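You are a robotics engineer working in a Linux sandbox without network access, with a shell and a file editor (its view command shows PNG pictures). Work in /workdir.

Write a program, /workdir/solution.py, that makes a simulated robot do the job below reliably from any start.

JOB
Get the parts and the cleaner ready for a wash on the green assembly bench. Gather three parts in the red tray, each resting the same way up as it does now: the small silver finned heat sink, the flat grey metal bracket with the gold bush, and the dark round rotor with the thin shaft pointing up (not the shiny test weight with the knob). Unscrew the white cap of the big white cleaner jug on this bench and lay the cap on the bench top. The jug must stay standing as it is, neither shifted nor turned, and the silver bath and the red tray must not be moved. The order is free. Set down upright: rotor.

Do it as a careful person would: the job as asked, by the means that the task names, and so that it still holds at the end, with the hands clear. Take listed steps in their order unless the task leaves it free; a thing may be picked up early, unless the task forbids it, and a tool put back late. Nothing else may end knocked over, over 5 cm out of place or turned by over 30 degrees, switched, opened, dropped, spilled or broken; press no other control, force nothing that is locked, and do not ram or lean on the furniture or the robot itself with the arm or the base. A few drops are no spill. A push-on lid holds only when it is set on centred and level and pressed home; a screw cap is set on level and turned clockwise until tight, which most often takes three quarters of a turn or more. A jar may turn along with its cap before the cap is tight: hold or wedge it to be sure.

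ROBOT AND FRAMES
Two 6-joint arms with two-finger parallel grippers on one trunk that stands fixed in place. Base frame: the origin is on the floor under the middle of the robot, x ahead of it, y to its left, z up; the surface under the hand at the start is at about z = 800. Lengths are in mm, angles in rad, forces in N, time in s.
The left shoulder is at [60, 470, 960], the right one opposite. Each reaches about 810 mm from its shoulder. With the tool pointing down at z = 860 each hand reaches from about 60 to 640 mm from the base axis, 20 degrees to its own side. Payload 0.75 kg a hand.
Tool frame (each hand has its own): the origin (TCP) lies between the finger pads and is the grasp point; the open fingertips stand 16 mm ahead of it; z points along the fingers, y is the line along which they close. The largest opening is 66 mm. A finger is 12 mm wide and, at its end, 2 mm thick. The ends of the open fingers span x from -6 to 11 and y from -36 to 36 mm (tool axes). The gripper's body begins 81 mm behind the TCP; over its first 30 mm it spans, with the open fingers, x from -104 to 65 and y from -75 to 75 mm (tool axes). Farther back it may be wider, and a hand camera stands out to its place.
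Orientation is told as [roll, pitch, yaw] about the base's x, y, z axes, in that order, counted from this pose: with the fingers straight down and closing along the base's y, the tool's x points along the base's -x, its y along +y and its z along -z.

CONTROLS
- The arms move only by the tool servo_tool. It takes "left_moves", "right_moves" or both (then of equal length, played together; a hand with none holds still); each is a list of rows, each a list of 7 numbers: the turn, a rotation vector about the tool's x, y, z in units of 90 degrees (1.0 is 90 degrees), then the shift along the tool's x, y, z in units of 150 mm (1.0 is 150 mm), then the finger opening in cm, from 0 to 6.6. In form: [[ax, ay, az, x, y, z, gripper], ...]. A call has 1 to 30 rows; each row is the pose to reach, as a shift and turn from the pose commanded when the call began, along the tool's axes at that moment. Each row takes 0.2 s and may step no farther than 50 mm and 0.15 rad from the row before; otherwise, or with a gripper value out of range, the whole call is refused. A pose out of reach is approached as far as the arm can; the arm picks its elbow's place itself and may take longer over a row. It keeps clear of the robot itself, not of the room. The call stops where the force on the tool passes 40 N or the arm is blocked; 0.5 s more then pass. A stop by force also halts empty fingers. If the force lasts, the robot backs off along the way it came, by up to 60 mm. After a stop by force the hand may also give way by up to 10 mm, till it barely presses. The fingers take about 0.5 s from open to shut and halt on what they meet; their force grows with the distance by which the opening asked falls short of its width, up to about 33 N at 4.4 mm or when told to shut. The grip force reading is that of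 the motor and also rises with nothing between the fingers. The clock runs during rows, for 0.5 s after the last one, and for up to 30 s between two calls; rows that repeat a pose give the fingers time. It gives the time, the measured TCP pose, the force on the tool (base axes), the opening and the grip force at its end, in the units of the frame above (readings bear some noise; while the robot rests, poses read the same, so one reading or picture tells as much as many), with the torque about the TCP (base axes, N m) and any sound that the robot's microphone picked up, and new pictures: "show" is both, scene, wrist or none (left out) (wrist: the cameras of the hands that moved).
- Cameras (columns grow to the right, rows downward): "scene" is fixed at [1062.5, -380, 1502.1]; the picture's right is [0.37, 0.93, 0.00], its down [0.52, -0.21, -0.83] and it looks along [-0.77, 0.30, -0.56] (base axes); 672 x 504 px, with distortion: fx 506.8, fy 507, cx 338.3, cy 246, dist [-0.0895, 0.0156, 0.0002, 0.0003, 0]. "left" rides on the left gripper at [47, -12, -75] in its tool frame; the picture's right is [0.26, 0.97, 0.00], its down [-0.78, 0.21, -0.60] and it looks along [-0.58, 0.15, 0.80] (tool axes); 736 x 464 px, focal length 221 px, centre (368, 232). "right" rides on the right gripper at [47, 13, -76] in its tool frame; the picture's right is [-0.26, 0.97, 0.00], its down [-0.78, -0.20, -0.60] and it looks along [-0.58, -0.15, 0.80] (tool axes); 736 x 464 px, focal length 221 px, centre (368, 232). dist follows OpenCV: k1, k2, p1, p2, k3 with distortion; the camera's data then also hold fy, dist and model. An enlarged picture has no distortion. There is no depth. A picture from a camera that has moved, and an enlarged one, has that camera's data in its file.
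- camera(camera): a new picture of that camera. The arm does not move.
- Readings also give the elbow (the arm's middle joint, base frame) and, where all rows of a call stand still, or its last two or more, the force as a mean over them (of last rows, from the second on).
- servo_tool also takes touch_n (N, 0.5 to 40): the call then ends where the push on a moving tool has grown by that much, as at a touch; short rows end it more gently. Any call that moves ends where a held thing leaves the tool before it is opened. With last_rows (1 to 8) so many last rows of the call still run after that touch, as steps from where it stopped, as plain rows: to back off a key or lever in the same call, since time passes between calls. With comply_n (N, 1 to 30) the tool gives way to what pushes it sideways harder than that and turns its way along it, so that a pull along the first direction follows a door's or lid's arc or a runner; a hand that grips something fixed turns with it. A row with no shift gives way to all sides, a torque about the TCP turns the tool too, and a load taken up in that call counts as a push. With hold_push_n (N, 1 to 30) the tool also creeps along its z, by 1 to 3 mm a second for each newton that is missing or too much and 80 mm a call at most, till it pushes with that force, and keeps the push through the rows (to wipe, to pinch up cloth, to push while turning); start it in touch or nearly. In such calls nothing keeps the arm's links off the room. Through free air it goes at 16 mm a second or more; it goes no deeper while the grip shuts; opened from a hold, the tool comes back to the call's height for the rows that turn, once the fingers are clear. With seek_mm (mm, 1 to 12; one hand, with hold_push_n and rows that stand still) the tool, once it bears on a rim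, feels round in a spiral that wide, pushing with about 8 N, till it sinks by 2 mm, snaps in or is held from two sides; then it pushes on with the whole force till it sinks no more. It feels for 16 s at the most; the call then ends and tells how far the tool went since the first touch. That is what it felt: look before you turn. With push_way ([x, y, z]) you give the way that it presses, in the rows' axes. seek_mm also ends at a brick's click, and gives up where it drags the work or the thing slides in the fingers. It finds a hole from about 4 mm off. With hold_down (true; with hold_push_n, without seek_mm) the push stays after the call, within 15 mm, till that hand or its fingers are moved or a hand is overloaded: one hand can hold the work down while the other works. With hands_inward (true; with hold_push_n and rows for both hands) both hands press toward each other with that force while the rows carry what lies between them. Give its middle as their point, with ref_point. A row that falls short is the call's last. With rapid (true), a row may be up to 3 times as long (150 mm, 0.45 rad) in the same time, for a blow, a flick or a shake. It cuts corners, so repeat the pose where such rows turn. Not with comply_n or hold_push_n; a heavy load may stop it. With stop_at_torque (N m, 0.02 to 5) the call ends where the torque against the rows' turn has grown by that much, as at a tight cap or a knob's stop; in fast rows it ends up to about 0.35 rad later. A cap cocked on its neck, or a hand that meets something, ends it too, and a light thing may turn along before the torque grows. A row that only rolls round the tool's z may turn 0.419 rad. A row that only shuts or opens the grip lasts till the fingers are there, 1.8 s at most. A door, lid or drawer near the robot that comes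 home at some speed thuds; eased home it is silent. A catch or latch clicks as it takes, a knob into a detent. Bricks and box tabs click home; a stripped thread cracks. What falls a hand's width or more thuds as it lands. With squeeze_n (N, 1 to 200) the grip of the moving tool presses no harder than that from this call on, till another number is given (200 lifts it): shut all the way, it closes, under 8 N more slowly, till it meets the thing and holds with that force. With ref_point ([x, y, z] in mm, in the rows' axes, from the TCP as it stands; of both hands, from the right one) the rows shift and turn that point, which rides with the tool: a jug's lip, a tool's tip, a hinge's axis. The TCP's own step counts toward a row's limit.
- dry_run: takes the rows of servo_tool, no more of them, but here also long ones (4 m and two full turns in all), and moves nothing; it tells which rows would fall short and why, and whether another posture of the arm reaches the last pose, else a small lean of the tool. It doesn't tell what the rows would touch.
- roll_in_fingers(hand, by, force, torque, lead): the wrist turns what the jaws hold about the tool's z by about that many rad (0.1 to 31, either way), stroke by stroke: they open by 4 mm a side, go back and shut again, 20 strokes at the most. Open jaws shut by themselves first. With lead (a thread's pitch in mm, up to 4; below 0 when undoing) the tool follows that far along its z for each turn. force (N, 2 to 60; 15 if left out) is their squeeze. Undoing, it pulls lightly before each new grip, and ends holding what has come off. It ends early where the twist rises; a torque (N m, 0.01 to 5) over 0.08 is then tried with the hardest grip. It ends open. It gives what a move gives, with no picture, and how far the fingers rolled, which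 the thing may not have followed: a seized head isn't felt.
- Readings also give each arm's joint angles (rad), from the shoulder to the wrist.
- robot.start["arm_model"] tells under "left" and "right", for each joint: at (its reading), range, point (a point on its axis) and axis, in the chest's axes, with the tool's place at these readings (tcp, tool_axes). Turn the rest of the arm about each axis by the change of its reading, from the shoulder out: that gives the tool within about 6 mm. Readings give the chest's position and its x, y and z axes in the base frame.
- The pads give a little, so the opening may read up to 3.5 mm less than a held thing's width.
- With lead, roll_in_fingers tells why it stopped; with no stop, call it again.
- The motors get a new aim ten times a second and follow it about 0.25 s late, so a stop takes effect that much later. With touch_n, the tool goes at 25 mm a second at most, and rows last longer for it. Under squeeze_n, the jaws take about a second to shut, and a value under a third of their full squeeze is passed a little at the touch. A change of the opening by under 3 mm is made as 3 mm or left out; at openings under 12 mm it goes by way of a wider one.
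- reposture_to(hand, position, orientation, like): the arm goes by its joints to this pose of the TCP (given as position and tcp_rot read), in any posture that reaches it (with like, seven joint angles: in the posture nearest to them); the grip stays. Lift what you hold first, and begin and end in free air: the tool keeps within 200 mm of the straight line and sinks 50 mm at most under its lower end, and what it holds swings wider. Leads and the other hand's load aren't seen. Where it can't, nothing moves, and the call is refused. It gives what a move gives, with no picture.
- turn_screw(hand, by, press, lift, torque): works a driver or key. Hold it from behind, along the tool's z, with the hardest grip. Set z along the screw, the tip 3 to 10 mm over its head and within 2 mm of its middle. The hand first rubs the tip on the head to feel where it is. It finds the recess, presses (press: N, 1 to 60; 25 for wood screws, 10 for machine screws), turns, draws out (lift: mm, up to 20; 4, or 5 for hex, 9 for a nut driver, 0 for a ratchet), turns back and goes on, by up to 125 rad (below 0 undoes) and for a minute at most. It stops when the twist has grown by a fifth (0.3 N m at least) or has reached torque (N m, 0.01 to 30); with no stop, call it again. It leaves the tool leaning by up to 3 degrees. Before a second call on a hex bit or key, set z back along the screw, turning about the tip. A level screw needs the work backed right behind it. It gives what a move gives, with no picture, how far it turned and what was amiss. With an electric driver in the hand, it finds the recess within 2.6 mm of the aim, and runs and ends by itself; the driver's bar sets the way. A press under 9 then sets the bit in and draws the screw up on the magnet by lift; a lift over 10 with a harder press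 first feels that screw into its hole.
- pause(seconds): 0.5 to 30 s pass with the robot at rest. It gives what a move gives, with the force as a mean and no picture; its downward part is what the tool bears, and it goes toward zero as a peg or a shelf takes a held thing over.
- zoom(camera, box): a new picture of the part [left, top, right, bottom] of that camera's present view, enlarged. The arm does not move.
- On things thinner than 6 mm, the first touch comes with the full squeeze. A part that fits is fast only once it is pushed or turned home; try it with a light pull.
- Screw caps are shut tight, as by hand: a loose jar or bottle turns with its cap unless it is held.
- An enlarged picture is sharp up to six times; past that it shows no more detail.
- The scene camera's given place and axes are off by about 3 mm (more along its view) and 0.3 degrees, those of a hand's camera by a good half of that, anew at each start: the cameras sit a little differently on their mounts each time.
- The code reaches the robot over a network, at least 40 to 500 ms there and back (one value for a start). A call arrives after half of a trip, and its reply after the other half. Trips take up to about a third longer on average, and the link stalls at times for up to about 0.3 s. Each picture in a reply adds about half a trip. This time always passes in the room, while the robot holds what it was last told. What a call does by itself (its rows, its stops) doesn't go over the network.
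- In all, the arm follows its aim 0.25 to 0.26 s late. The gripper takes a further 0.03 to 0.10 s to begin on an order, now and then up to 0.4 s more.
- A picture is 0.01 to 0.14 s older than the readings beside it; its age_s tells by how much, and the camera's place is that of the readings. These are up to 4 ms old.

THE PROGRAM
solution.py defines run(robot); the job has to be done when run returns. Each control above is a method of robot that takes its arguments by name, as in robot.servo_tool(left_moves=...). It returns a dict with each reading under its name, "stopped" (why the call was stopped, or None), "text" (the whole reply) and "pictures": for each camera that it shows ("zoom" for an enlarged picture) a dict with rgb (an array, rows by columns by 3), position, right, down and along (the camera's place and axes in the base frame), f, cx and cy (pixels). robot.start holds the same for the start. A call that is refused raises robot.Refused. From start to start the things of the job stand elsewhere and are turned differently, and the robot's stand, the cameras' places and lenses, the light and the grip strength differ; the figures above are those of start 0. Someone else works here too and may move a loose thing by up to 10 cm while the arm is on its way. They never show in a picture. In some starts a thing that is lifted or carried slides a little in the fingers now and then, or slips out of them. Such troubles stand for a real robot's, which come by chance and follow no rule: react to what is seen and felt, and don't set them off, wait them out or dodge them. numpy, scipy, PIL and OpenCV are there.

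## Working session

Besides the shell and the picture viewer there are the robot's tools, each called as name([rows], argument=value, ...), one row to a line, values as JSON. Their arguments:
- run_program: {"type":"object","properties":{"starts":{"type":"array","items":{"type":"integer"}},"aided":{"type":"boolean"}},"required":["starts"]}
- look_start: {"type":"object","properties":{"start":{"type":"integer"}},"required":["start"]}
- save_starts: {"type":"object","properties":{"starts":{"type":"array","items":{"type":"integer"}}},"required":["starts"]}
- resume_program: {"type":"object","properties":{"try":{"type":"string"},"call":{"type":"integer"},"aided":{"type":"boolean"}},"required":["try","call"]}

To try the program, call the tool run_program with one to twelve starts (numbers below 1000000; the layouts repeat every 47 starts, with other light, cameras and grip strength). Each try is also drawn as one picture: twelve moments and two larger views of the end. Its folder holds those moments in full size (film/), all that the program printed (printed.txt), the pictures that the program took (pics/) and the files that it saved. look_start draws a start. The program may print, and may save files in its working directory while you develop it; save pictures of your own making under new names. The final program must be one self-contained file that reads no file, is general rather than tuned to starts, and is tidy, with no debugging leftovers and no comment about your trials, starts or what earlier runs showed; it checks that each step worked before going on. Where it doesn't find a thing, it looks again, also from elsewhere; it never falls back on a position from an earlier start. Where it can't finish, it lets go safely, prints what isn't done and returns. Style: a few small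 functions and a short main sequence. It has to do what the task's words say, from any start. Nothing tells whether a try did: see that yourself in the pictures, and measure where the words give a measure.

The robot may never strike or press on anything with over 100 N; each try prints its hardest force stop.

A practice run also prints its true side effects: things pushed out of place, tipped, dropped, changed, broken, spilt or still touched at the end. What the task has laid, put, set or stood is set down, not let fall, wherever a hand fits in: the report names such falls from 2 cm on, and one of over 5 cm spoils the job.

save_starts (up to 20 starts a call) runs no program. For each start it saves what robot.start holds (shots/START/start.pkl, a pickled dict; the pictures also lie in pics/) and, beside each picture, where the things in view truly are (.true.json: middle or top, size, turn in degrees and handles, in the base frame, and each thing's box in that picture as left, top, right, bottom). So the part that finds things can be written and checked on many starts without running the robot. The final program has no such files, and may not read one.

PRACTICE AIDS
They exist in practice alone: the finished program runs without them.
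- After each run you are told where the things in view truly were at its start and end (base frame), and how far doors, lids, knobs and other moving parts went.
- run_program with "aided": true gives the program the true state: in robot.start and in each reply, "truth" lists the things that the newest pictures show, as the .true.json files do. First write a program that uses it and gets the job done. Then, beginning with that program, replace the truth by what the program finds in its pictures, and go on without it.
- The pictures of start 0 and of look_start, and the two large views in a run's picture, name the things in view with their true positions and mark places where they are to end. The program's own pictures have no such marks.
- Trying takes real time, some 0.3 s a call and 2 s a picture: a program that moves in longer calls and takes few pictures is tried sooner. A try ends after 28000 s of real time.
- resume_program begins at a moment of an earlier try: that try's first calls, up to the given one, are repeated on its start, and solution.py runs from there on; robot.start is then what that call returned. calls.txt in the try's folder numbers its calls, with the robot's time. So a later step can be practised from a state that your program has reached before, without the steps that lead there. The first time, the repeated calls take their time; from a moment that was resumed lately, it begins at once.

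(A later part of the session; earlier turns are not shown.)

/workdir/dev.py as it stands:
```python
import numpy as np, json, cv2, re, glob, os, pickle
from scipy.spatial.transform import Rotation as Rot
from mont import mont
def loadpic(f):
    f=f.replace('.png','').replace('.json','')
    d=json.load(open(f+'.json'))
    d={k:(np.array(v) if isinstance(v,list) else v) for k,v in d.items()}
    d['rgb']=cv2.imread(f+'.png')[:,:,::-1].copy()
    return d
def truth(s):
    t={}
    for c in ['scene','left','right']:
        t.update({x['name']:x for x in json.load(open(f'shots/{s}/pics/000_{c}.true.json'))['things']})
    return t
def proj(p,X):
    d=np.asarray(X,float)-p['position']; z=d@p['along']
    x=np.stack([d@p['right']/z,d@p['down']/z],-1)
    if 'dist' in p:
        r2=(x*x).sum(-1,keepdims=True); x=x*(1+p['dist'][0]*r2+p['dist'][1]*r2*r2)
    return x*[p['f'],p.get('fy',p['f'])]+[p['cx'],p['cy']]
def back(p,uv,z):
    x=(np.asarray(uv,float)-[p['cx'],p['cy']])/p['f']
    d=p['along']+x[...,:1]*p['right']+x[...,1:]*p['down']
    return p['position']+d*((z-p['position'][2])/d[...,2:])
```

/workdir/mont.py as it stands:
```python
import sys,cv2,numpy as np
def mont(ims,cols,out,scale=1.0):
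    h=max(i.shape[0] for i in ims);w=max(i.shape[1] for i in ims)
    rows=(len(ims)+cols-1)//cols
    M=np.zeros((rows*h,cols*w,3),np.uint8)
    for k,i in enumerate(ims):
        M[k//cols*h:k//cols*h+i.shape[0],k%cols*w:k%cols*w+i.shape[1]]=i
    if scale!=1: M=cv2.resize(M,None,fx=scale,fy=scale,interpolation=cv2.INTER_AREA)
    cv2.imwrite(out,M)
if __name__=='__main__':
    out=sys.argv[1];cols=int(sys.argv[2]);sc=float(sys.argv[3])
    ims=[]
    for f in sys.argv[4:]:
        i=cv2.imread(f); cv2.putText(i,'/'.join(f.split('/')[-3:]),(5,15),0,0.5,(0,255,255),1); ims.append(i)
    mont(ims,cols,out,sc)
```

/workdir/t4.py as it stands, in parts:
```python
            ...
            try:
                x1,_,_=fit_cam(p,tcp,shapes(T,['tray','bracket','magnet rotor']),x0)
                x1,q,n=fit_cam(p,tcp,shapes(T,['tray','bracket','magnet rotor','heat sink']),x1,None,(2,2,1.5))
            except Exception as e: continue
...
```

```bash
cd /workdir; cat > solution.py <<'E'
import numpy as np, cv2, pickle
def project(p,X):
    d=np.asarray(X,float)-p['position']; z=d@p['along']
    x=np.stack([d@p['right']/z,d@p['down']/z],-1)
    if 'dist' in p:
        r2=(x*x).sum(-1,keepdims=True); r2=np.minimum(r2,2); x=x*(1+p['dist'][0]*r2+p['dist'][1]*r2*r2)
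    return x*[p['f'],p.get('fy',p['f'])]+[p['cx'],p['cy']]
def zoom(robot,p,lo,hi):
    X=np.array([[x,y,z] for x in (lo[0],hi[0]) for y in (lo[1],hi[1]) for z in (lo[2],hi[2])])
    uv=project(p,X); H,W=p['rgb'].shape[:2]
    a=np.clip(uv.min(0),0,[W,H]); b=np.clip(uv.max(0),0,[W,H])
    return robot.zoom(camera='scene',box=[int(a[0]),int(a[1]),int(b[0]),int(b[1])])['pictures']['zoom']
def run(robot):
    p=robot.start['pictures']['scene']
    for y in (-600,-280):
        for x in (240,540):
            zoom(robot,p,(x,y,800),(x+320,y+340,830))
    zoom(robot,p,(280,-550,800),(780,0,830))
E
```

```text
(no output)
```

```bash
cd /workdir; cat > t7.py <<'E'
from dev import *
import sys
ims=[]
for n in ['heat sink','magnet rotor','bracket']:
  for s in range(36):
    if s>33: ims.append(np.zeros((150,150,3),np.uint8)); continue
    p=loadpic(f'shots/{s}/pics/000_scene'); T=truth(s)
    u=proj(p,T[n]['centre']); k=150/(110*p['f']/np.linalg.norm(T[n]['centre']-p['position']))
    M=np.array([[k,0,75-k*(u[0]-.5)],[0,k,75-k*(u[1]-.5)]])
    im=cv2.warpAffine(p['rgb'][:,:,::-1],M,(150,150),flags=cv2.INTER_CUBIC); cv2.putText(im,str(s),(2,14),0,.5,(0,0,255),1); ims.append(im)
mont(ims,12,'v/a.png')
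E
python t7.py
```

```text
(no output)
```

View /workdir/v/a.png

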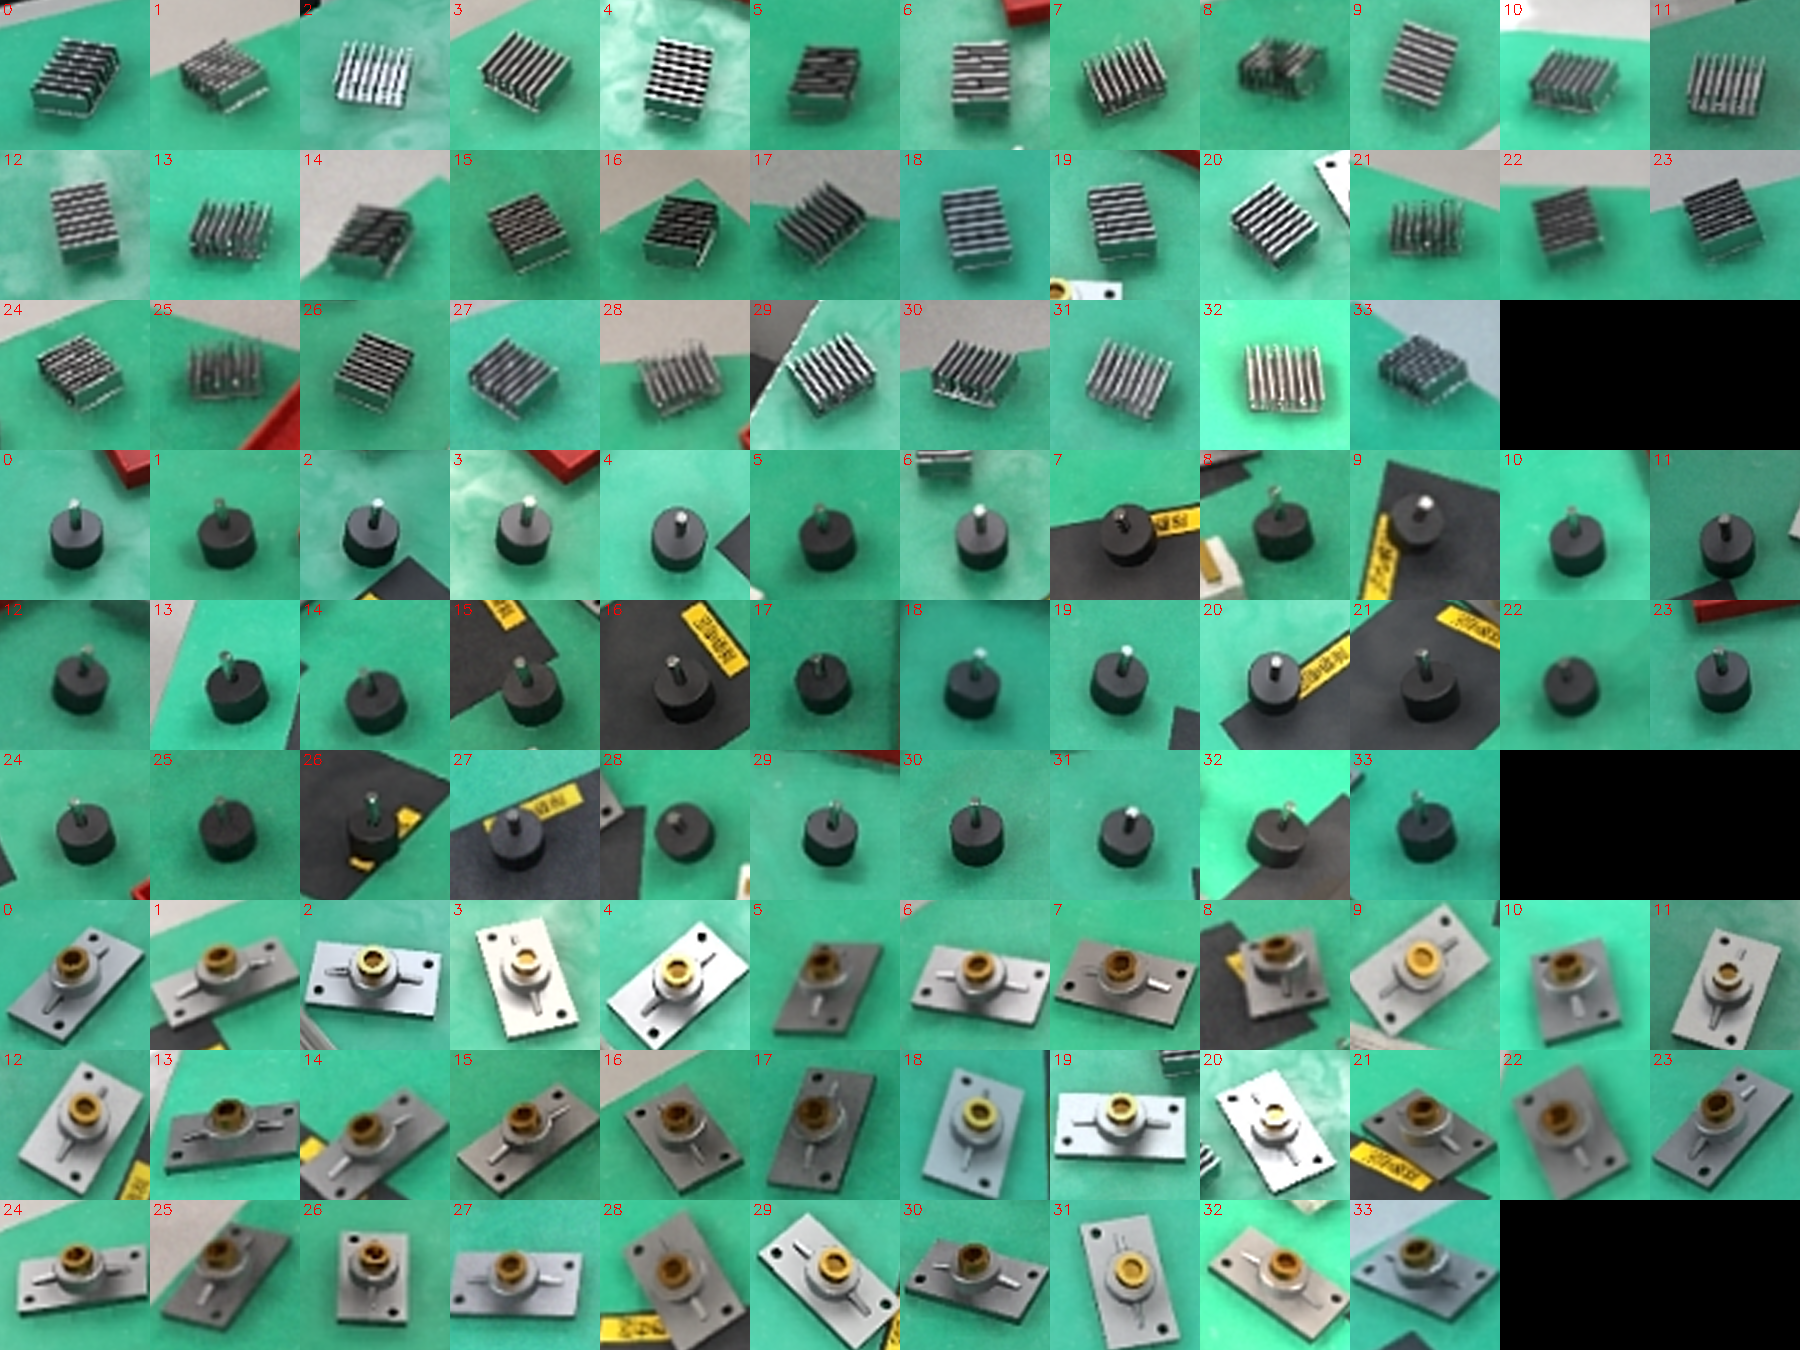

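```bash
cd /workdir; ls runs/004_start3/pics runs/006_start19/pics runs/005_start19/pics| grep png | tr '\n' ' '; python mont.py v/a.png 2 1.0 $(ls runs/004_start3/pics/*right.png | sed -n '2p;4p;6p;7p')
```

```text
000_left.png 000_right.png 000_scene.png 001_right.png 002_right.png 003_right.png 005_right.png 006_right.png 007_right.png 009_right.png 010_right.png 014_left.png 014_scene.png 015_left.png 015_scene.png 000_left.png 000_right.png 000_scene.png 002_left.png 002_scene.png 005_left.png 006_left.png 007_left.png 011_left.png 017_left.png 018_scene.png 019_scene.png 020_scene.png 021_scene.png 022_scene.png 025_scene.png 026_scene.png 029_scene.png 030_scene.png 033_scene.png 034_scene.png 037_scene.png 038_scene.png 041_scene.png 042_scene.png 043_left.png 043_scene.png 000_left.png 000_right.png 000_scene.png 
```

View /workdir/v/a.png

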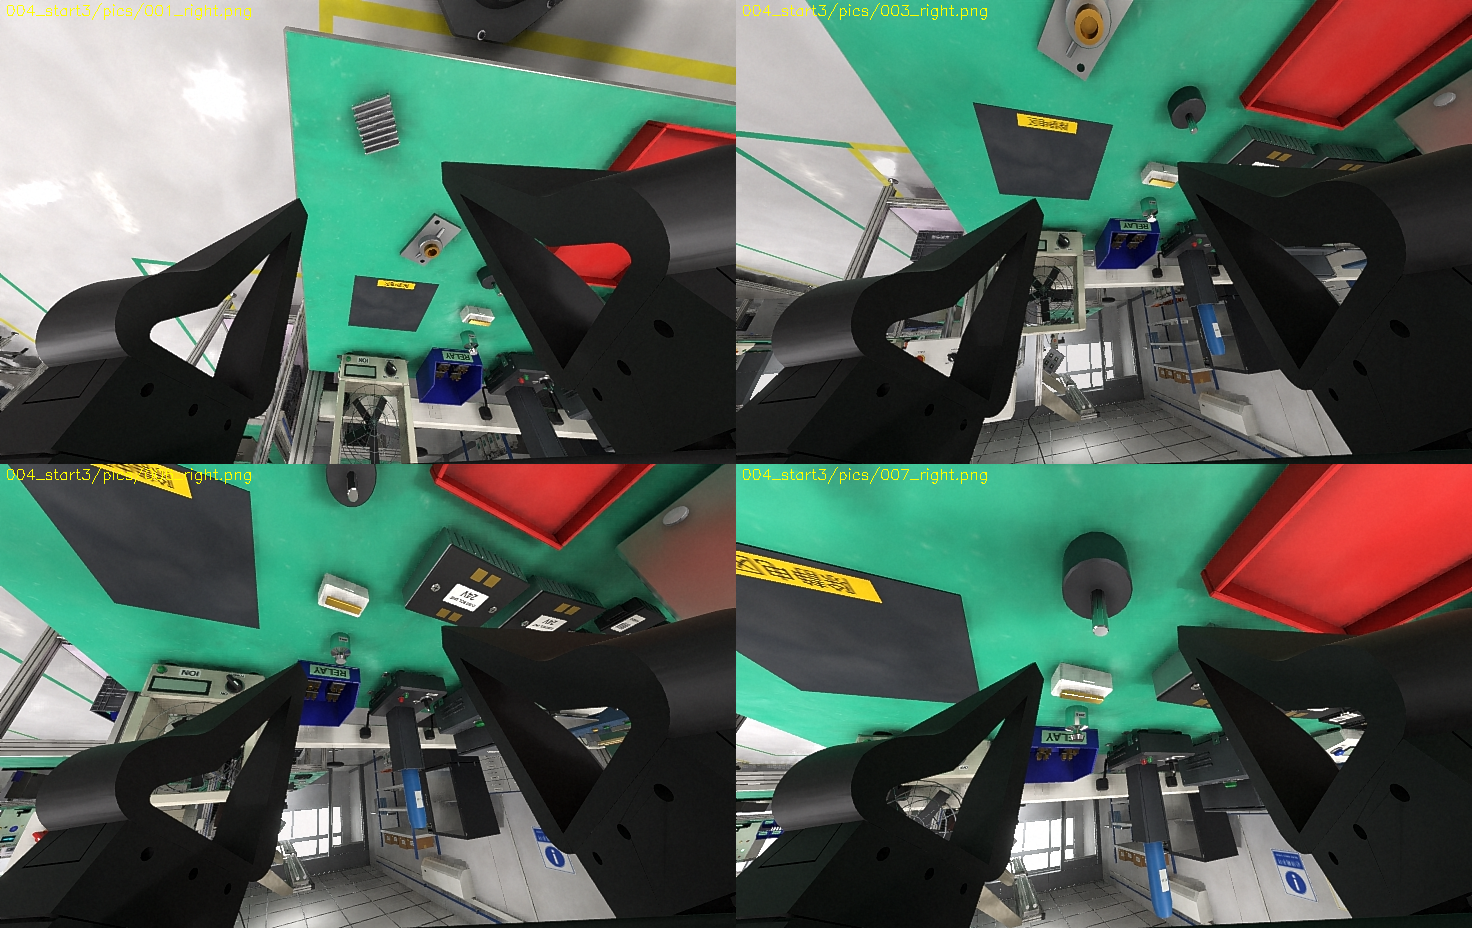

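```bash
cd /workdir; ls runs/007_start*/pics/*.png runs/003*/pics/*zoom.png| tr '\n' ' '; python mont.py v/a.png 3 0.85 $(ls runs/007_start0/pics/*zoom.png runs/007_start19/pics/*zoom.png | head -5) runs/006_start19/pics/006_left.png
```

```text
runs/003_start19/pics/001_zoom.png runs/003_start19/pics/002_zoom.png runs/003_start19/pics/003_zoom.png runs/003_start19/pics/004_zoom.png runs/003_start19/pics/005_zoom.png runs/003_start19/pics/006_zoom.png runs/003_start24/pics/001_zoom.png runs/003_start24/pics/002_zoom.png runs/003_start24/pics/003_zoom.png runs/003_start24/pics/004_zoom.png runs/007_start0/pics/000_left.png runs/007_start0/pics/000_right.png runs/007_start0/pics/000_scene.png runs/007_start0/pics/002_left.png runs/007_start0/pics/003_zoom.png runs/007_start0/pics/004_left.png runs/007_start0/pics/008_left.png runs/007_start0/pics/009_zoom.png runs/007_start0/pics/012_scene.png runs/007_start0/pics/014_scene.png runs/007_start0/pics/015_left.png runs/007_start0/pics/015_scene.png runs/007_start19/pics/000_left.png runs/007_start19/pics/000_right.png runs/007_start19/pics/000_scene.png runs/007_start19/pics/002_left.png runs/007_start19/pics/003_zoom.png runs/007_start19/pics/004_left.png runs/007_start19/pics/011_left.png runs/007_start19/pics/012_zoom.png runs/007_start19/pics/015_scene.png runs/007_start19/pics/017_scene.png runs/007_start19/pics/018_left.png runs/007_start19/pics/018_scene.png [ WARN:0@0.065] global loadsave.cpp:275 findDecoder imread_('runs/006_start19/pics/006_left.png'): can't open/read file: check file path/integrity
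Traceback (most recent call last):
  File "/workdir/mont.py", line 15, in <module>
    mont(ims,cols,out,sc)
    ~~~~^^^^^^^^^^^^^^^^^
  File "/workdir/mont.py", line 3, in mont
    h=max(i.shape[0] for i in ims);w=max(i.shape[1] for i in ims)
  File "/workdir/mont.py", line 3, in <genexpr>
    h=max(i.shape[0] for i in ims);w=max(i.shape[1] for i in ims)
          ^^^^^^^
AttributeError: 'NoneType' object has no attribute 'shape'
```

View /workdir/v/a.png

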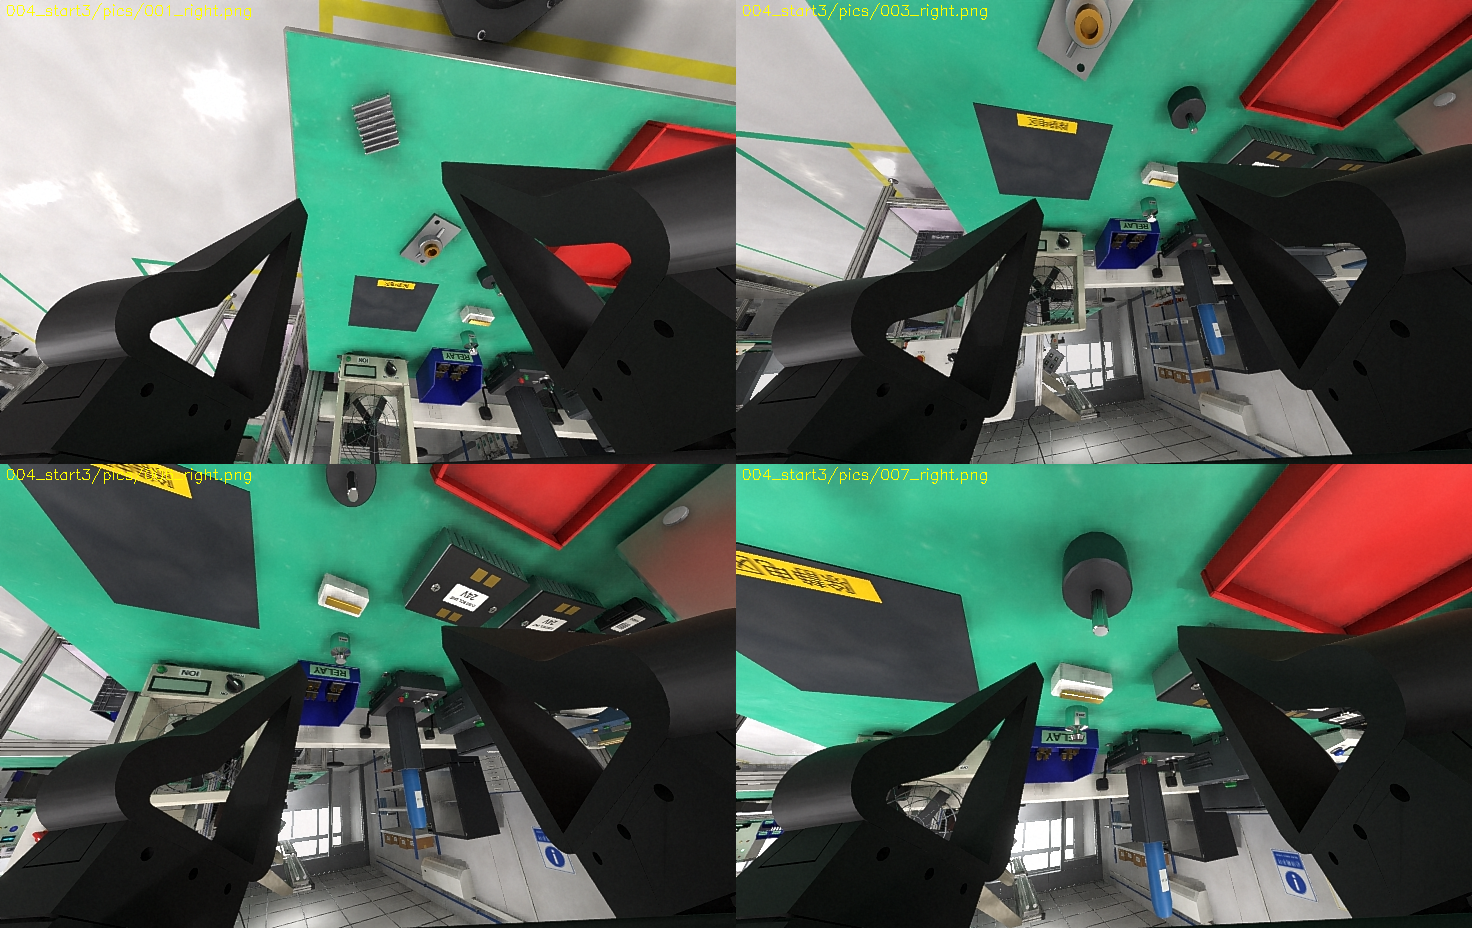

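```bash
cd /workdir; python mont.py v/a.png 3 0.8 runs/007_start0/pics/00{3_zoom,4_left,9_zoom}.png runs/007_start19/pics/{003_zoom,004_left,012_zoom}.png
```

```text
(no output)
```

View /workdir/v/a.png

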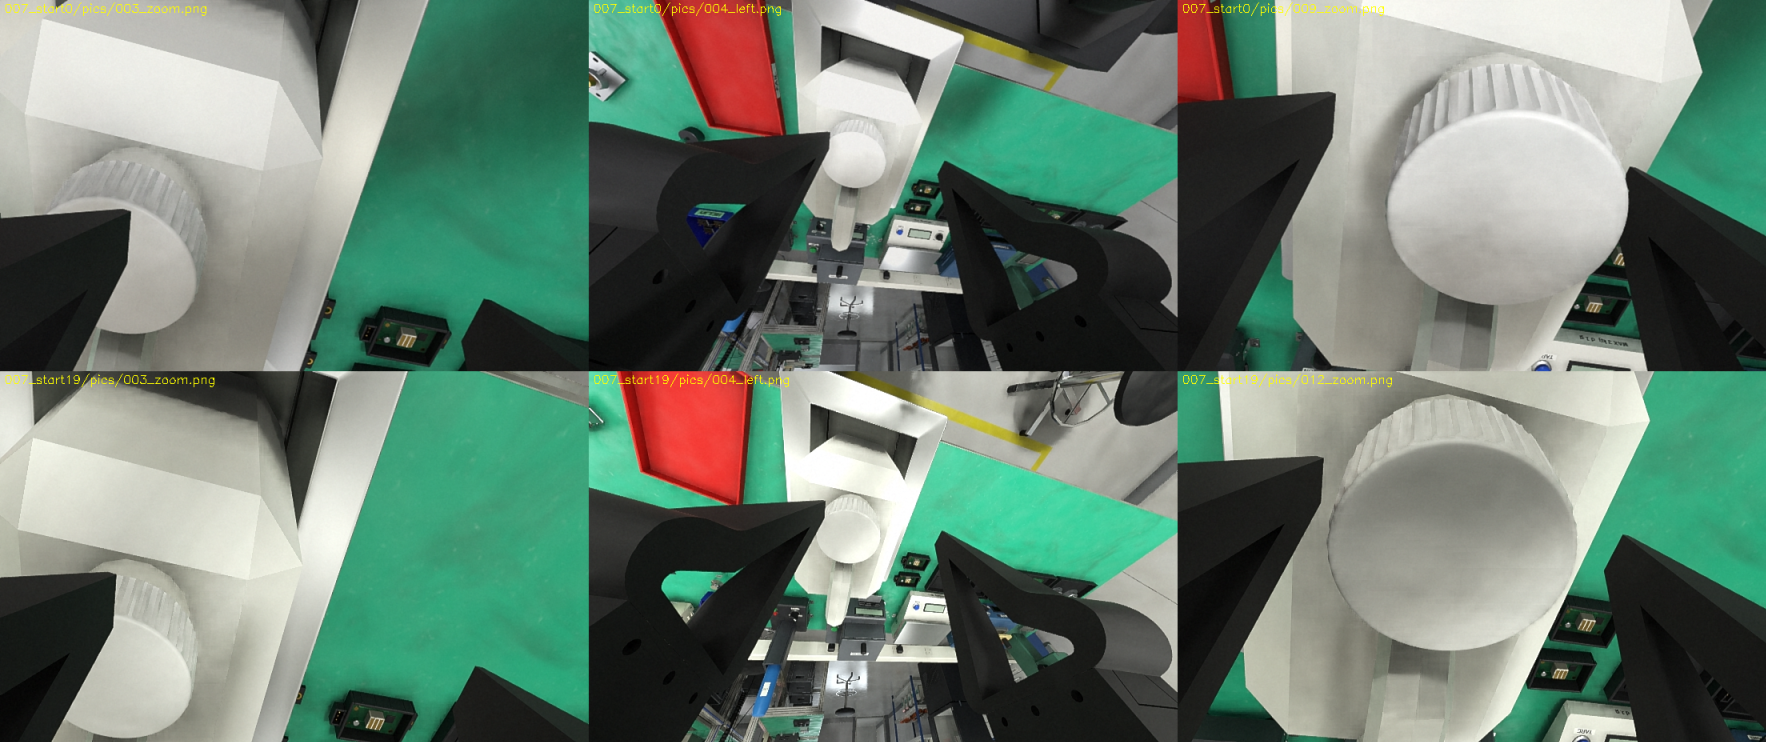

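```bash
cd /workdir; cat > see.py <<'E'
from collections import namedtuple

import cv2
import numpy as np
from scipy.optimize import least_squares
from scipy.spatial.transform import Rotation

BENCH = 800.0
UP = np.array([0.0, 0.0, 1.0])


# ---------------------------------------------------------------- shapes

def turn(vector):
    return Rotation.from_rotvec(vector).as_matrix()


def disc(radius, *heights, at=(0, 0)):
    angles = np.linspace(0, 2 * np.pi, 36, endpoint=False)
    return np.array([[at[0] + radius * np.cos(a), at[1] + radius * np.sin(a), z]
                     for z in heights for a in angles])


def slab(length, width, *heights, at=(0, 0), bevel=0):
    corners = {(length / 2 - bevel, width / 2), (length / 2, width / 2 - bevel)}
    return np.array([[at[0] + i * x, at[1] + j * y, z] for z in heights
                     for x, y in corners for i in (-1, 1) for j in (-1, 1)])


class Pose(namedtuple('Pose', 'place axes')):
    def of(self, points):
        return np.asarray(points) @ self.axes.T + self.place

    @property
    def yaw(self):
        return np.arctan2(self.axes[1, 0], self.axes[0, 0])


def standing(x, y, yaw=0.0, z=BENCH):
    return Pose(np.array([x, y, z], float), turn(UP * yaw))


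# A piece is a convex body whose outline shows in one colour channel: it is
# higher (+1) or lower (-1) there than what lies round it, or either (0).
Piece = namedtuple('Piece', 'corners channel sign weight')
# grain: the finest detail in mm; period: the turn after which it looks the same.
Shape = namedtuple('Shape', 'pieces grain period')

SHAPES = {
    'heat sink': Shape([Piece(slab(1.8, 40, 22, at=(6.9 * (k - 3.5), 0)), 'pale', 1, 1) for k in range(8)]
                       + [Piece(slab(50, 40, 0, 22), 'green', -1, 3)], 1.3, np.pi),
    'bracket': Shape([Piece(slab(90, 50, 8), 'pale', 1, 4),
                      Piece(disc(3.8, 8, at=(37, 15)), 'light', -1, 1),
                      Piece(disc(3.8, 8, at=(-37, -15)), 'light', -1, 1),
                      Piece(disc(11, 22, 31.5), 'gold', 1, 2)], 2, np.pi),
    'rotor': Shape([Piece(disc(18.5, 0, 21.5), 'light', -1, 3),
                    Piece(disc(3.8, 50), 'pale', 1, 1)], 1.5, 0),
    'tray': Shape([Piece(slab(240, 160, 0, 22), 'red', 1, 1)], 4, np.pi),
    'jug': Shape([Piece(slab(266, 170, 180, at=(41, 4)), 'light', 0, 1),
                  Piece(slab(220, 125, 180, at=(41, 4)), 'light', -1, 1),
                  Piece(slab(170, 110, 258, at=(45, 0), bevel=15), 'light', 0, 1),
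                  Piece(disc(22.5, 319), 'light', 0, 1)], 4, 2 * np.pi),
}


# ---------------------------------------------------------------- pictures

def project(pic, points):
    """Pixel places of base-frame points."""
    rays = np.asarray(points, float) - pic['position']
    depth = np.maximum(rays @ pic['along'], 1e-3)
    flat = np.stack([rays @ pic['right'] / depth, rays @ pic['down'] / depth], -1)
    if pic.get('dist') is not None:
        r2 = np.minimum((flat ** 2).sum(-1, keepdims=True), 2)
        flat = flat * (1 + pic['dist'][0] * r2 + pic['dist'][1] * r2 ** 2)
    return flat * [pic['f'], pic.get('fy', pic['f'])] + [pic['cx'], pic['cy']]


def pixels_per_mm(pic, point):
    return pic['f'] / max((point - pic['position']) @ pic['along'], 30)


def channels(pic, blur):
    """Colour channels on a log scale, unknown (NaN) where the hand hides the view."""
    r, g, b = cv2.split(np.log(cv2.GaussianBlur(pic['rgb'].astype(np.float32), (0, 0), max(blur, .3)) + 12))
    planes = {'pale': np.minimum(np.minimum(r, g), b), 'light': np.maximum(np.maximum(r, g), b),
              'gold': r - b, 'red': r - g, 'green': g - r}
    for plane in planes.values():
        plane[pic.get('hidden', [])] = np.nan
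    return planes


def sample(plane, pixels):
    return cv2.remap(plane, (pixels - .5).astype(np.float32), None, cv2.INTER_LINEAR,
                     borderMode=cv2.BORDER_CONSTANT, borderValue=np.nan)


def outline(corners, flat, step):
    """Points along the outline of a convex body that is seen as `flat`, with inward normals."""
    ring = cv2.convexHull(flat.astype(np.float32), returnPoints=False)[:, 0]
    ring = np.append(ring, ring[0])
    sides = np.diff(flat[ring], axis=0)
    lengths = np.linalg.norm(sides, axis=1)
    count = int(np.clip(lengths.sum() / step, 10, 120))
    along = np.interp((np.arange(count) + .5) / count * lengths.sum(),
                      np.append(0, lengths.cumsum()), np.arange(len(ring)))
    k, part = along.astype(int), along[:, None] % 1
    points = corners[ring[k]] * (1 - part) + corners[ring[k + 1]] * part
    return points, sides[k, ::-1] * [-1, 1] / lengths[k, None]


def signed(response, sign):
    return response * sign if sign else np.abs(response)


def search(pic, shape, centre, reach, keep):
    """The upright poses round `centre` at which the shape's outlines best match the picture's edges."""
    grain, eye = shape.grain, pic['position']
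    size = max(np.linalg.norm(p.corners[:, :2], axis=1).max() for p in shape.pieces)
    inner, rim = int(reach / grain), int(size / grain) + 12
    ticks = np.arange(-inner - rim, inner + rim + 1) * grain
    xs, ys = np.meshgrid(centre[0] + ticks, centre[1] + ticks)
    planes = channels(pic, .4 * grain * pixels_per_mm(pic, centre))
    layers = {}

    def slopes(channel, z):
        if (channel, z) not in layers:
            level = sample(planes[channel], project(pic, np.dstack([xs, ys, np.full_like(xs, z)])))
            slope = np.dstack([cv2.Sobel(level, -1, 1, 0), cv2.Sobel(level, -1, 0, 1)]) / 8
            slope = np.nan_to_num(slope / (np.linalg.norm(slope, axis=2, keepdims=True) + .03))
            layers[channel, z] = cv2.split(slope)
        return layers[channel, z]

    def onto(points, z):
        return (eye + (points - eye) * ((z - eye[2]) / (points[:, 2] - eye[2]))[:, None])[:, :2]

    yaws = np.linspace(0, shape.period, int(shape.period * size / grain / 2.4) + 1, endpoint=False)
    span = 2 * inner + 1
    best, best_yaw = np.full((span, span), -1.0), np.zeros((span, span))
    for yaw in yaws:
        total = np.zeros((span, span), np.float32)
        for piece in shape.pieces:
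            corners = standing(*centre[:2], yaw, centre[2]).of(piece.corners)
            points, normals = outline(corners, onto(corners, corners[:, 2].mean()), 5 * grain)
            heights = centre[2] + np.round((points[:, 2] - centre[2]) / 7.5) * 7.5
            cells = np.round((onto(points, heights) - centre[:2]) / grain).astype(int).clip(-rim, rim) + rim
            for (i, j), z, normal in zip(cells, heights, normals * piece.weight / len(points)):
                gx, gy = (g[j:j + span, i:i + span] for g in slopes(piece.channel, z))
                total += signed(cv2.addWeighted(gx, normal[0], gy, normal[1], 0), piece.sign)
        best_yaw[total > best] = yaw
        best = np.maximum(best, total)
    rows, cols = np.nonzero(best == cv2.dilate(best, np.ones((9, 9))))
    return [standing(xs[j + rim, i + rim], ys[j + rim, i + rim], best_yaw[j, i], centre[2])
            for j, i in sorted(zip(rows, cols), key=lambda cell: -best[cell])[:keep]]


def edges(pic, planes, shape, pose, offsets):
    """For points along the shape's outlines: how well an edge fits at each offset (pixels) across them."""
    scale = pixels_per_mm(pic, pose.place)
    half = max(.8, .3 * scale)
    found = []
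    for piece in shape.pieces:
        points, normals = outline(piece.corners, project(pic, pose.of(piece.corners)), max(2, 2 * scale))
        spots = project(pic, pose.of(points))[:, None] + normals[:, None] * offsets[:, None]
        across, along = (sample(planes[piece.channel], spots + d[:, None] * half)
                         - sample(planes[piece.channel], spots - d[:, None] * half)
                         for d in (normals, normals[:, ::-1] * [-1, 1]))
        fit = signed(across, piece.sign) / (np.hypot(across, along) + .06)
        found.append((points, normals, spots, fit, np.full(len(points), piece.weight / len(points))))
    return map(np.concatenate, zip(*found))


def refine(pic, shape, pose, slack):
    """Pull the outlines onto the picture's edges; `slack` is how far height and tilt may give.

    Returns the pose and the share of the outlines that is then seen, from 0 to 1."""
    scale = pixels_per_mm(pic, pose.place)
    planes = channels(pic, .3 * scale)
    give = np.array([50, 50, 100 * slack, slack, slack, 1 if shape.period else .001])
    start, change = pose, np.zeros(6)

    def changed(x):
        return Pose(start.place + x[:3], turn(x[3:]) @ start.axes)

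    for reach in np.array([2.5, 2, 1.5, 1, .7, .5]) * shape.grain * scale + .7:
        offsets = np.linspace(-reach, reach, 41)
        points, normals, spots, fit, weights = edges(pic, planes, shape, pose, offsets)
        fit = np.nan_to_num(fit) * np.exp(-.3 * (offsets / reach) ** 2)
        seen = fit.max(1) > .25
        targets = spots[np.arange(len(fit)), fit.argmax(1)]

        def errors(x):
            miss = ((project(pic, changed(x).of(points)) - targets) * normals).sum(1)[seen] / (reach / 3)
            return np.append(np.arctan(miss) * np.sqrt(40 * weights[seen] / weights.sum()), x / give)
        change = least_squares(errors, change, method='lm', x_scale=[1, 1, 1, .02, .02, .02], max_nfev=40).x
        pose = changed(change)
    _, _, _, fit, weights = edges(pic, planes, shape, pose, np.linspace(-1, 1, 3) * max(.5, .4 * scale))
    fit = fit.max(1)
    return pose, np.nansum(fit * weights) / max(weights[~np.isnan(fit)].sum(), weights.sum() / 2)
E
cat > t8.py <<'E'
from dev import *; from see import *
import sys,time
TN={'heat sink':'heat sink','bracket':'bracket','rotor':'magnet rotor','tray':'tray','jug':'cleaner jug cap'}
def draw(pic,shape,pose,im=None,col=(255,0,255)):
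    if im is None: im=pic['rgb'][:,:,::-1].copy()
    for p in shape.pieces:
        P,N=outline(p.corners,project(pic,pose.of(p.corners)),3)
        for u in project(pic,pose.of(P)):
            if abs(u).max()<5000: cv2.circle(im,(int(u[0]),int(u[1])),0,col,-1)
    return im
if __name__=='__main__':
  for name in sys.argv[1].split(','):
    out=[];t0=time.time()
    for s in range(34):
        p=loadpic(f'shots/{s}/pics/000_scene'); t=truth(s)[TN[name]]
        c,r={'tray':((450,0,800),300),'jug':((400,280,800),260)}.get(name,((530,-300,800),330))
        C=[refine(p,SHAPES[name],q,.005) for q in search(p,SHAPES[name],np.array(c,float),r,5)]
        d=[np.linalg.norm(q.place[:2]-t['centre'][:2]) for q,_ in C]
        good=[(sc,dd,k,q) for k,((q,sc),dd) in enumerate(zip(C,d)) if dd<15]; bad=[sc for (q,sc),dd in zip(C,d) if dd>=15]
        g=max(good,key=lambda x:x[0]) if good else None
        per=np.degrees(SHAPES[name].period) or 1
        out.append(f"{s}:"+(f"{g[0]:.2f}/{max(bad+[0]):.2f} d{g[1]:.0f} y{(np.degrees(g[3].yaw)-t['yaw']+per/2)%per-per/2:.0f} k{g[2]}" if g else f"MISS/{max(bad):.2f}"))
    print(name,round((time.time()-t0)/34,2),'s',' | '.join(out))
E
python t8.py 'heat sink,bracket' & python t8.py 'rotor,tray,jug'; wait
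```

```text
rotor 0.38 s 0:0.88/0.67 d0 y0 k0 | 1:0.83/0.53 d1 y0 k0 | 2:0.90/0.46 d2 y0 k0 | 3:0.87/0.54 d3 y0 k0 | 4:0.90/0.66 d5 y-0 k0 | 5:0.85/0.63 d3 y-0 k0 | 6:0.85/0.58 d5 y-0 k0 | 7:0.75/0.57 d2 y-0 k0 | 8:0.83/0.61 d9 y0 k0 | 9:MISS/0.58 | 10:0.86/0.59 d6 y-0 k0 | 11:0.85/0.55 d9 y0 k0 | 12:0.88/0.55 d7 y-0 k0 | 13:0.76/0.59 d5 y0 k0 | 14:0.87/0.56 d13 y-0 k0 | 15:0.67/0.58 d8 y0 k0 | 16:MISS/0.58 | 17:0.88/0.69 d4 y0 k0 | 18:0.90/0.55 d1 y0 k0 | 19:0.91/0.59 d4 y-0 k0 | 20:0.85/0.53 d0 y-0 k0 | 21:0.78/0.58 d2 y-0 k0 | 22:0.86/0.63 d5 y0 k0 | 23:0.88/0.51 d5 y0 k0 | 24:0.89/0.57 d5 y0 k0 | 25:0.86/0.63 d5 y0 k0 | 26:0.75/0.69 d5 y0 k0 | 27:0.64/0.64 d7 y0 k1 | 28:0.90/0.56 d4 y0 k0 | 29:0.87/0.56 d5 y-0 k0 | 30:0.85/0.53 d2 y0 k0 | 31:0.86/0.56 d3 y0 k0 | 32:0.79/0.61 d5 y0 k0 | 33:0.83/0.60 d7 y-0 k0
tray 0.25 s 0:0.90/0.50 d3 y0 k0 | 1:0.74/0.51 d2 y-1 k0 | 2:0.93/0.58 d1 y-1 k0 | 3:0.93/0.56 d4 y-0 k0 | 4:0.94/0.57 d6 y-0 k0 | 5:0.87/0.51 d4 y-1 k0 | 6:0.91/0.48 d6 y-0 k0 | 7:0.91/0.51 d3 y0 k0 | 8:0.62/0.41 d5 y0 k0 | 9:0.93/0.63 d7 y1 k0 | 10:0.91/0.41 d7 y-0 k0 | 11:0.92/0.50 d9 y-1 k0 | 12:0.91/0.53 d8 y-0 k0 | 13:0.91/0.59 d3 y1 k0 | 14:0.90/0.51 d13 y1 k0 | 15:0.93/0.54 d6 y0 k0 | 16:0.93/0.56 d6 y-0 k0 | 17:0.92/0.56 d4 y-0 k0 | 18:0.91/0.50 d3 y-0 k0 | 19:0.93/0.51 d4 y-0 k0 | 20:0.93/0.57 d1 y-0 k0 | 21:0.92/0.57 d2 y0 k0 | 22:0.91/0.52 d4 y-1 k0 | 23:0.93/0.50 d5 y0 k0 | 24:0.65/0.58 d8 y0 k0 | 25:0.92/0.57 d4 y0 k0 | 26:0.94/0.51 d2 y0 k0 | 27:0.91/0.62 d6 y-0 k0 | 28:0.91/0.49 d3 y0 k0 | 29:0.94/0.58 d8 y-1 k0 | 30:0.92/0.59 d4 y-0 k0 | 31:0.92/0.58 d6 y0 k0 | 32:0.93/0.46 d5 y-0 k0 | 33:0.92/0.56 d6 y-0 k0
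jug 0.59 s 0:0.64/0.57 d2 y1 k0 | 1:0.62/0.41 d2 y-1 k0 | 2:0.71/0.66 d4 y0 k0 | 3:0.65/0.57 d6 y-1 k0 | 4:0.70/0.65 d1 y0 k0 | 5:0.63/0.48 d10 y-0 k0 | 6:0.71/0.61 d4 y0 k0 | 7:0.62/0.50 d1 y0 k0 | 8:0.63/0.51 d7 y-1 k0 | 9:0.65/0.58 d8 y-0 k0 | 10:0.57/0.43 d6 y0 k0 | 11:0.62/0.58 d8 y0 k0 | 12:0.66/0.69 d5 y1 k1 | 13:0.65/0.53 d6 y1 k0 | 14:0.65/0.49 d8 y-1 k0 | 15:0.66/0.48 d5 y-1 k0 | 16:0.68/0.45 d4 y-0 k0 | 17:0.68/0.53 d2 y-0 k0 | 18:0.64/0.60 d8 y1 k0 | 19:0.62/0.65 d9 y-1 k1 | 20:0.66/0.60 d3 y0 k0 | 21:0.64/0.44 d1 y-1 k0 | 22:0.65/0.46 d3 y-1 k0 | 23:0.62/0.56 d10 y0 k0 | 24:0.64/0.47 d7 y-0 k0 | 25:0.62/0.55 d6 y0 k0 | 26:0.57/0.45 d2 y-1 k0 | 27:0.63/0.61 d7 y0 k0 | 28:0.63/0.48 d6 y0 k0 | 29:0.71/0.64 d8 y-0 k0 | 30:0.65/0.58 d2 y0 k0 | 31:0.63/0.69 d8 y1 k2 | 32:MISS/0.55 | 33:0.64/0.49 d4 y-1 k0
heat sink 1.09 s 0:0.81/0.41 d3 y-0 k0 | 1:0.40/0.34 d7 y1 k1 | 2:0.79/0.42 d3 y0 k0 | 3:0.81/0.45 d3 y0 k0 | 4:0.76/0.40 d4 y0 k0 | 5:0.60/0.43 d7 y-1 k0 | 6:0.72/0.38 d6 y0 k0 | 7:0.85/0.00 d1 y-2 k0 | 8:0.47/0.35 d12 y2 k2 | 9:0.86/0.64 d7 y0 k0 | 10:0.70/0.55 d8 y2 k0 | 11:0.83/0.53 d8 y1 k0 | 12:0.74/0.60 d7 y-0 k0 | 13:0.77/0.58 d7 y3 k0 | 14:MISS/0.31 | 15:0.66/0.55 d8 y-0 k0 | 16:0.60/0.49 d15 y0 k0 | 17:0.64/0.45 d8 y-3 k0 | 18:0.85/0.51 d3 y1 k0 | 19:0.81/0.65 d4 y0 k0 | 20:0.82/0.00 d1 y-0 k0 | 21:0.71/0.34 d3 y5 k0 | 22:0.48/0.37 d3 y1 k0 | 23:0.62/0.48 d2 y1 k1 | 24:0.67/0.42 d3 y1 k0 | 25:0.61/0.40 d6 y4 k0 | 26:0.76/0.59 d4 y-0 k0 | 27:0.76/0.36 d9 y2 k0 | 28:0.60/0.35 d4 y-2 k0 | 29:0.74/0.36 d4 y-1 k0 | 30:0.63/0.41 d2 y2 k0 | 31:0.85/0.38 d4 y1 k0 | 32:0.86/0.35 d5 y1 k0 | 33:0.37/0.39 d6 y-2 k2
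bracket 0.63 s 0:0.88/0.48 d2 y-1 k0 | 1:0.87/0.42 d1 y0 k0 | 2:0.91/0.47 d1 y-0 k0 | 3:0.80/0.41 d3 y0 k0 | 4:0.91/0.47 d5 y0 k0 | 5:0.81/0.47 d6 y-1 k0 | 6:0.89/0.57 d7 y-0 k0 | 7:0.92/0.47 d2 y-0 k0 | 8:0.85/0.50 d10 y-1 k0 | 9:0.91/0.49 d7 y0 k0 | 10:0.85/0.42 d8 y1 k0 | 11:0.84/0.43 d9 y0 k0 | 12:0.91/0.61 d6 y0 k0 | 13:0.83/0.56 d8 y0 k0 | 14:0.83/0.49 d14 y-1 k0 | 15:0.85/0.47 d8 y-0 k0 | 16:0.89/0.42 d8 y-0 k0 | 17:0.88/0.52 d4 y0 k0 | 18:0.91/0.43 d2 y0 k0 | 19:0.90/0.43 d4 y-1 k0 | 20:0.78/0.55 d1 y0 k0 | 21:0.87/0.50 d3 y0 k0 | 22:0.87/0.49 d6 y-0 k0 | 23:0.87/0.50 d5 y0 k0 | 24:0.87/0.45 d5 y1 k0 | 25:0.72/0.46 d6 y0 k0 | 26:0.92/0.53 d3 y-0 k0 | 27:0.89/0.47 d8 y1 k0 | 28:0.89/0.47 d5 y0 k0 | 29:0.93/0.45 d4 y-1 k0 | 30:0.84/0.43 d1 y0 k0 | 31:0.91/0.45 d4 y0 k0 | 32:0.86/0.44 d4 y0 k0 | 33:0.83/0.47 d7 y-1 k0
```

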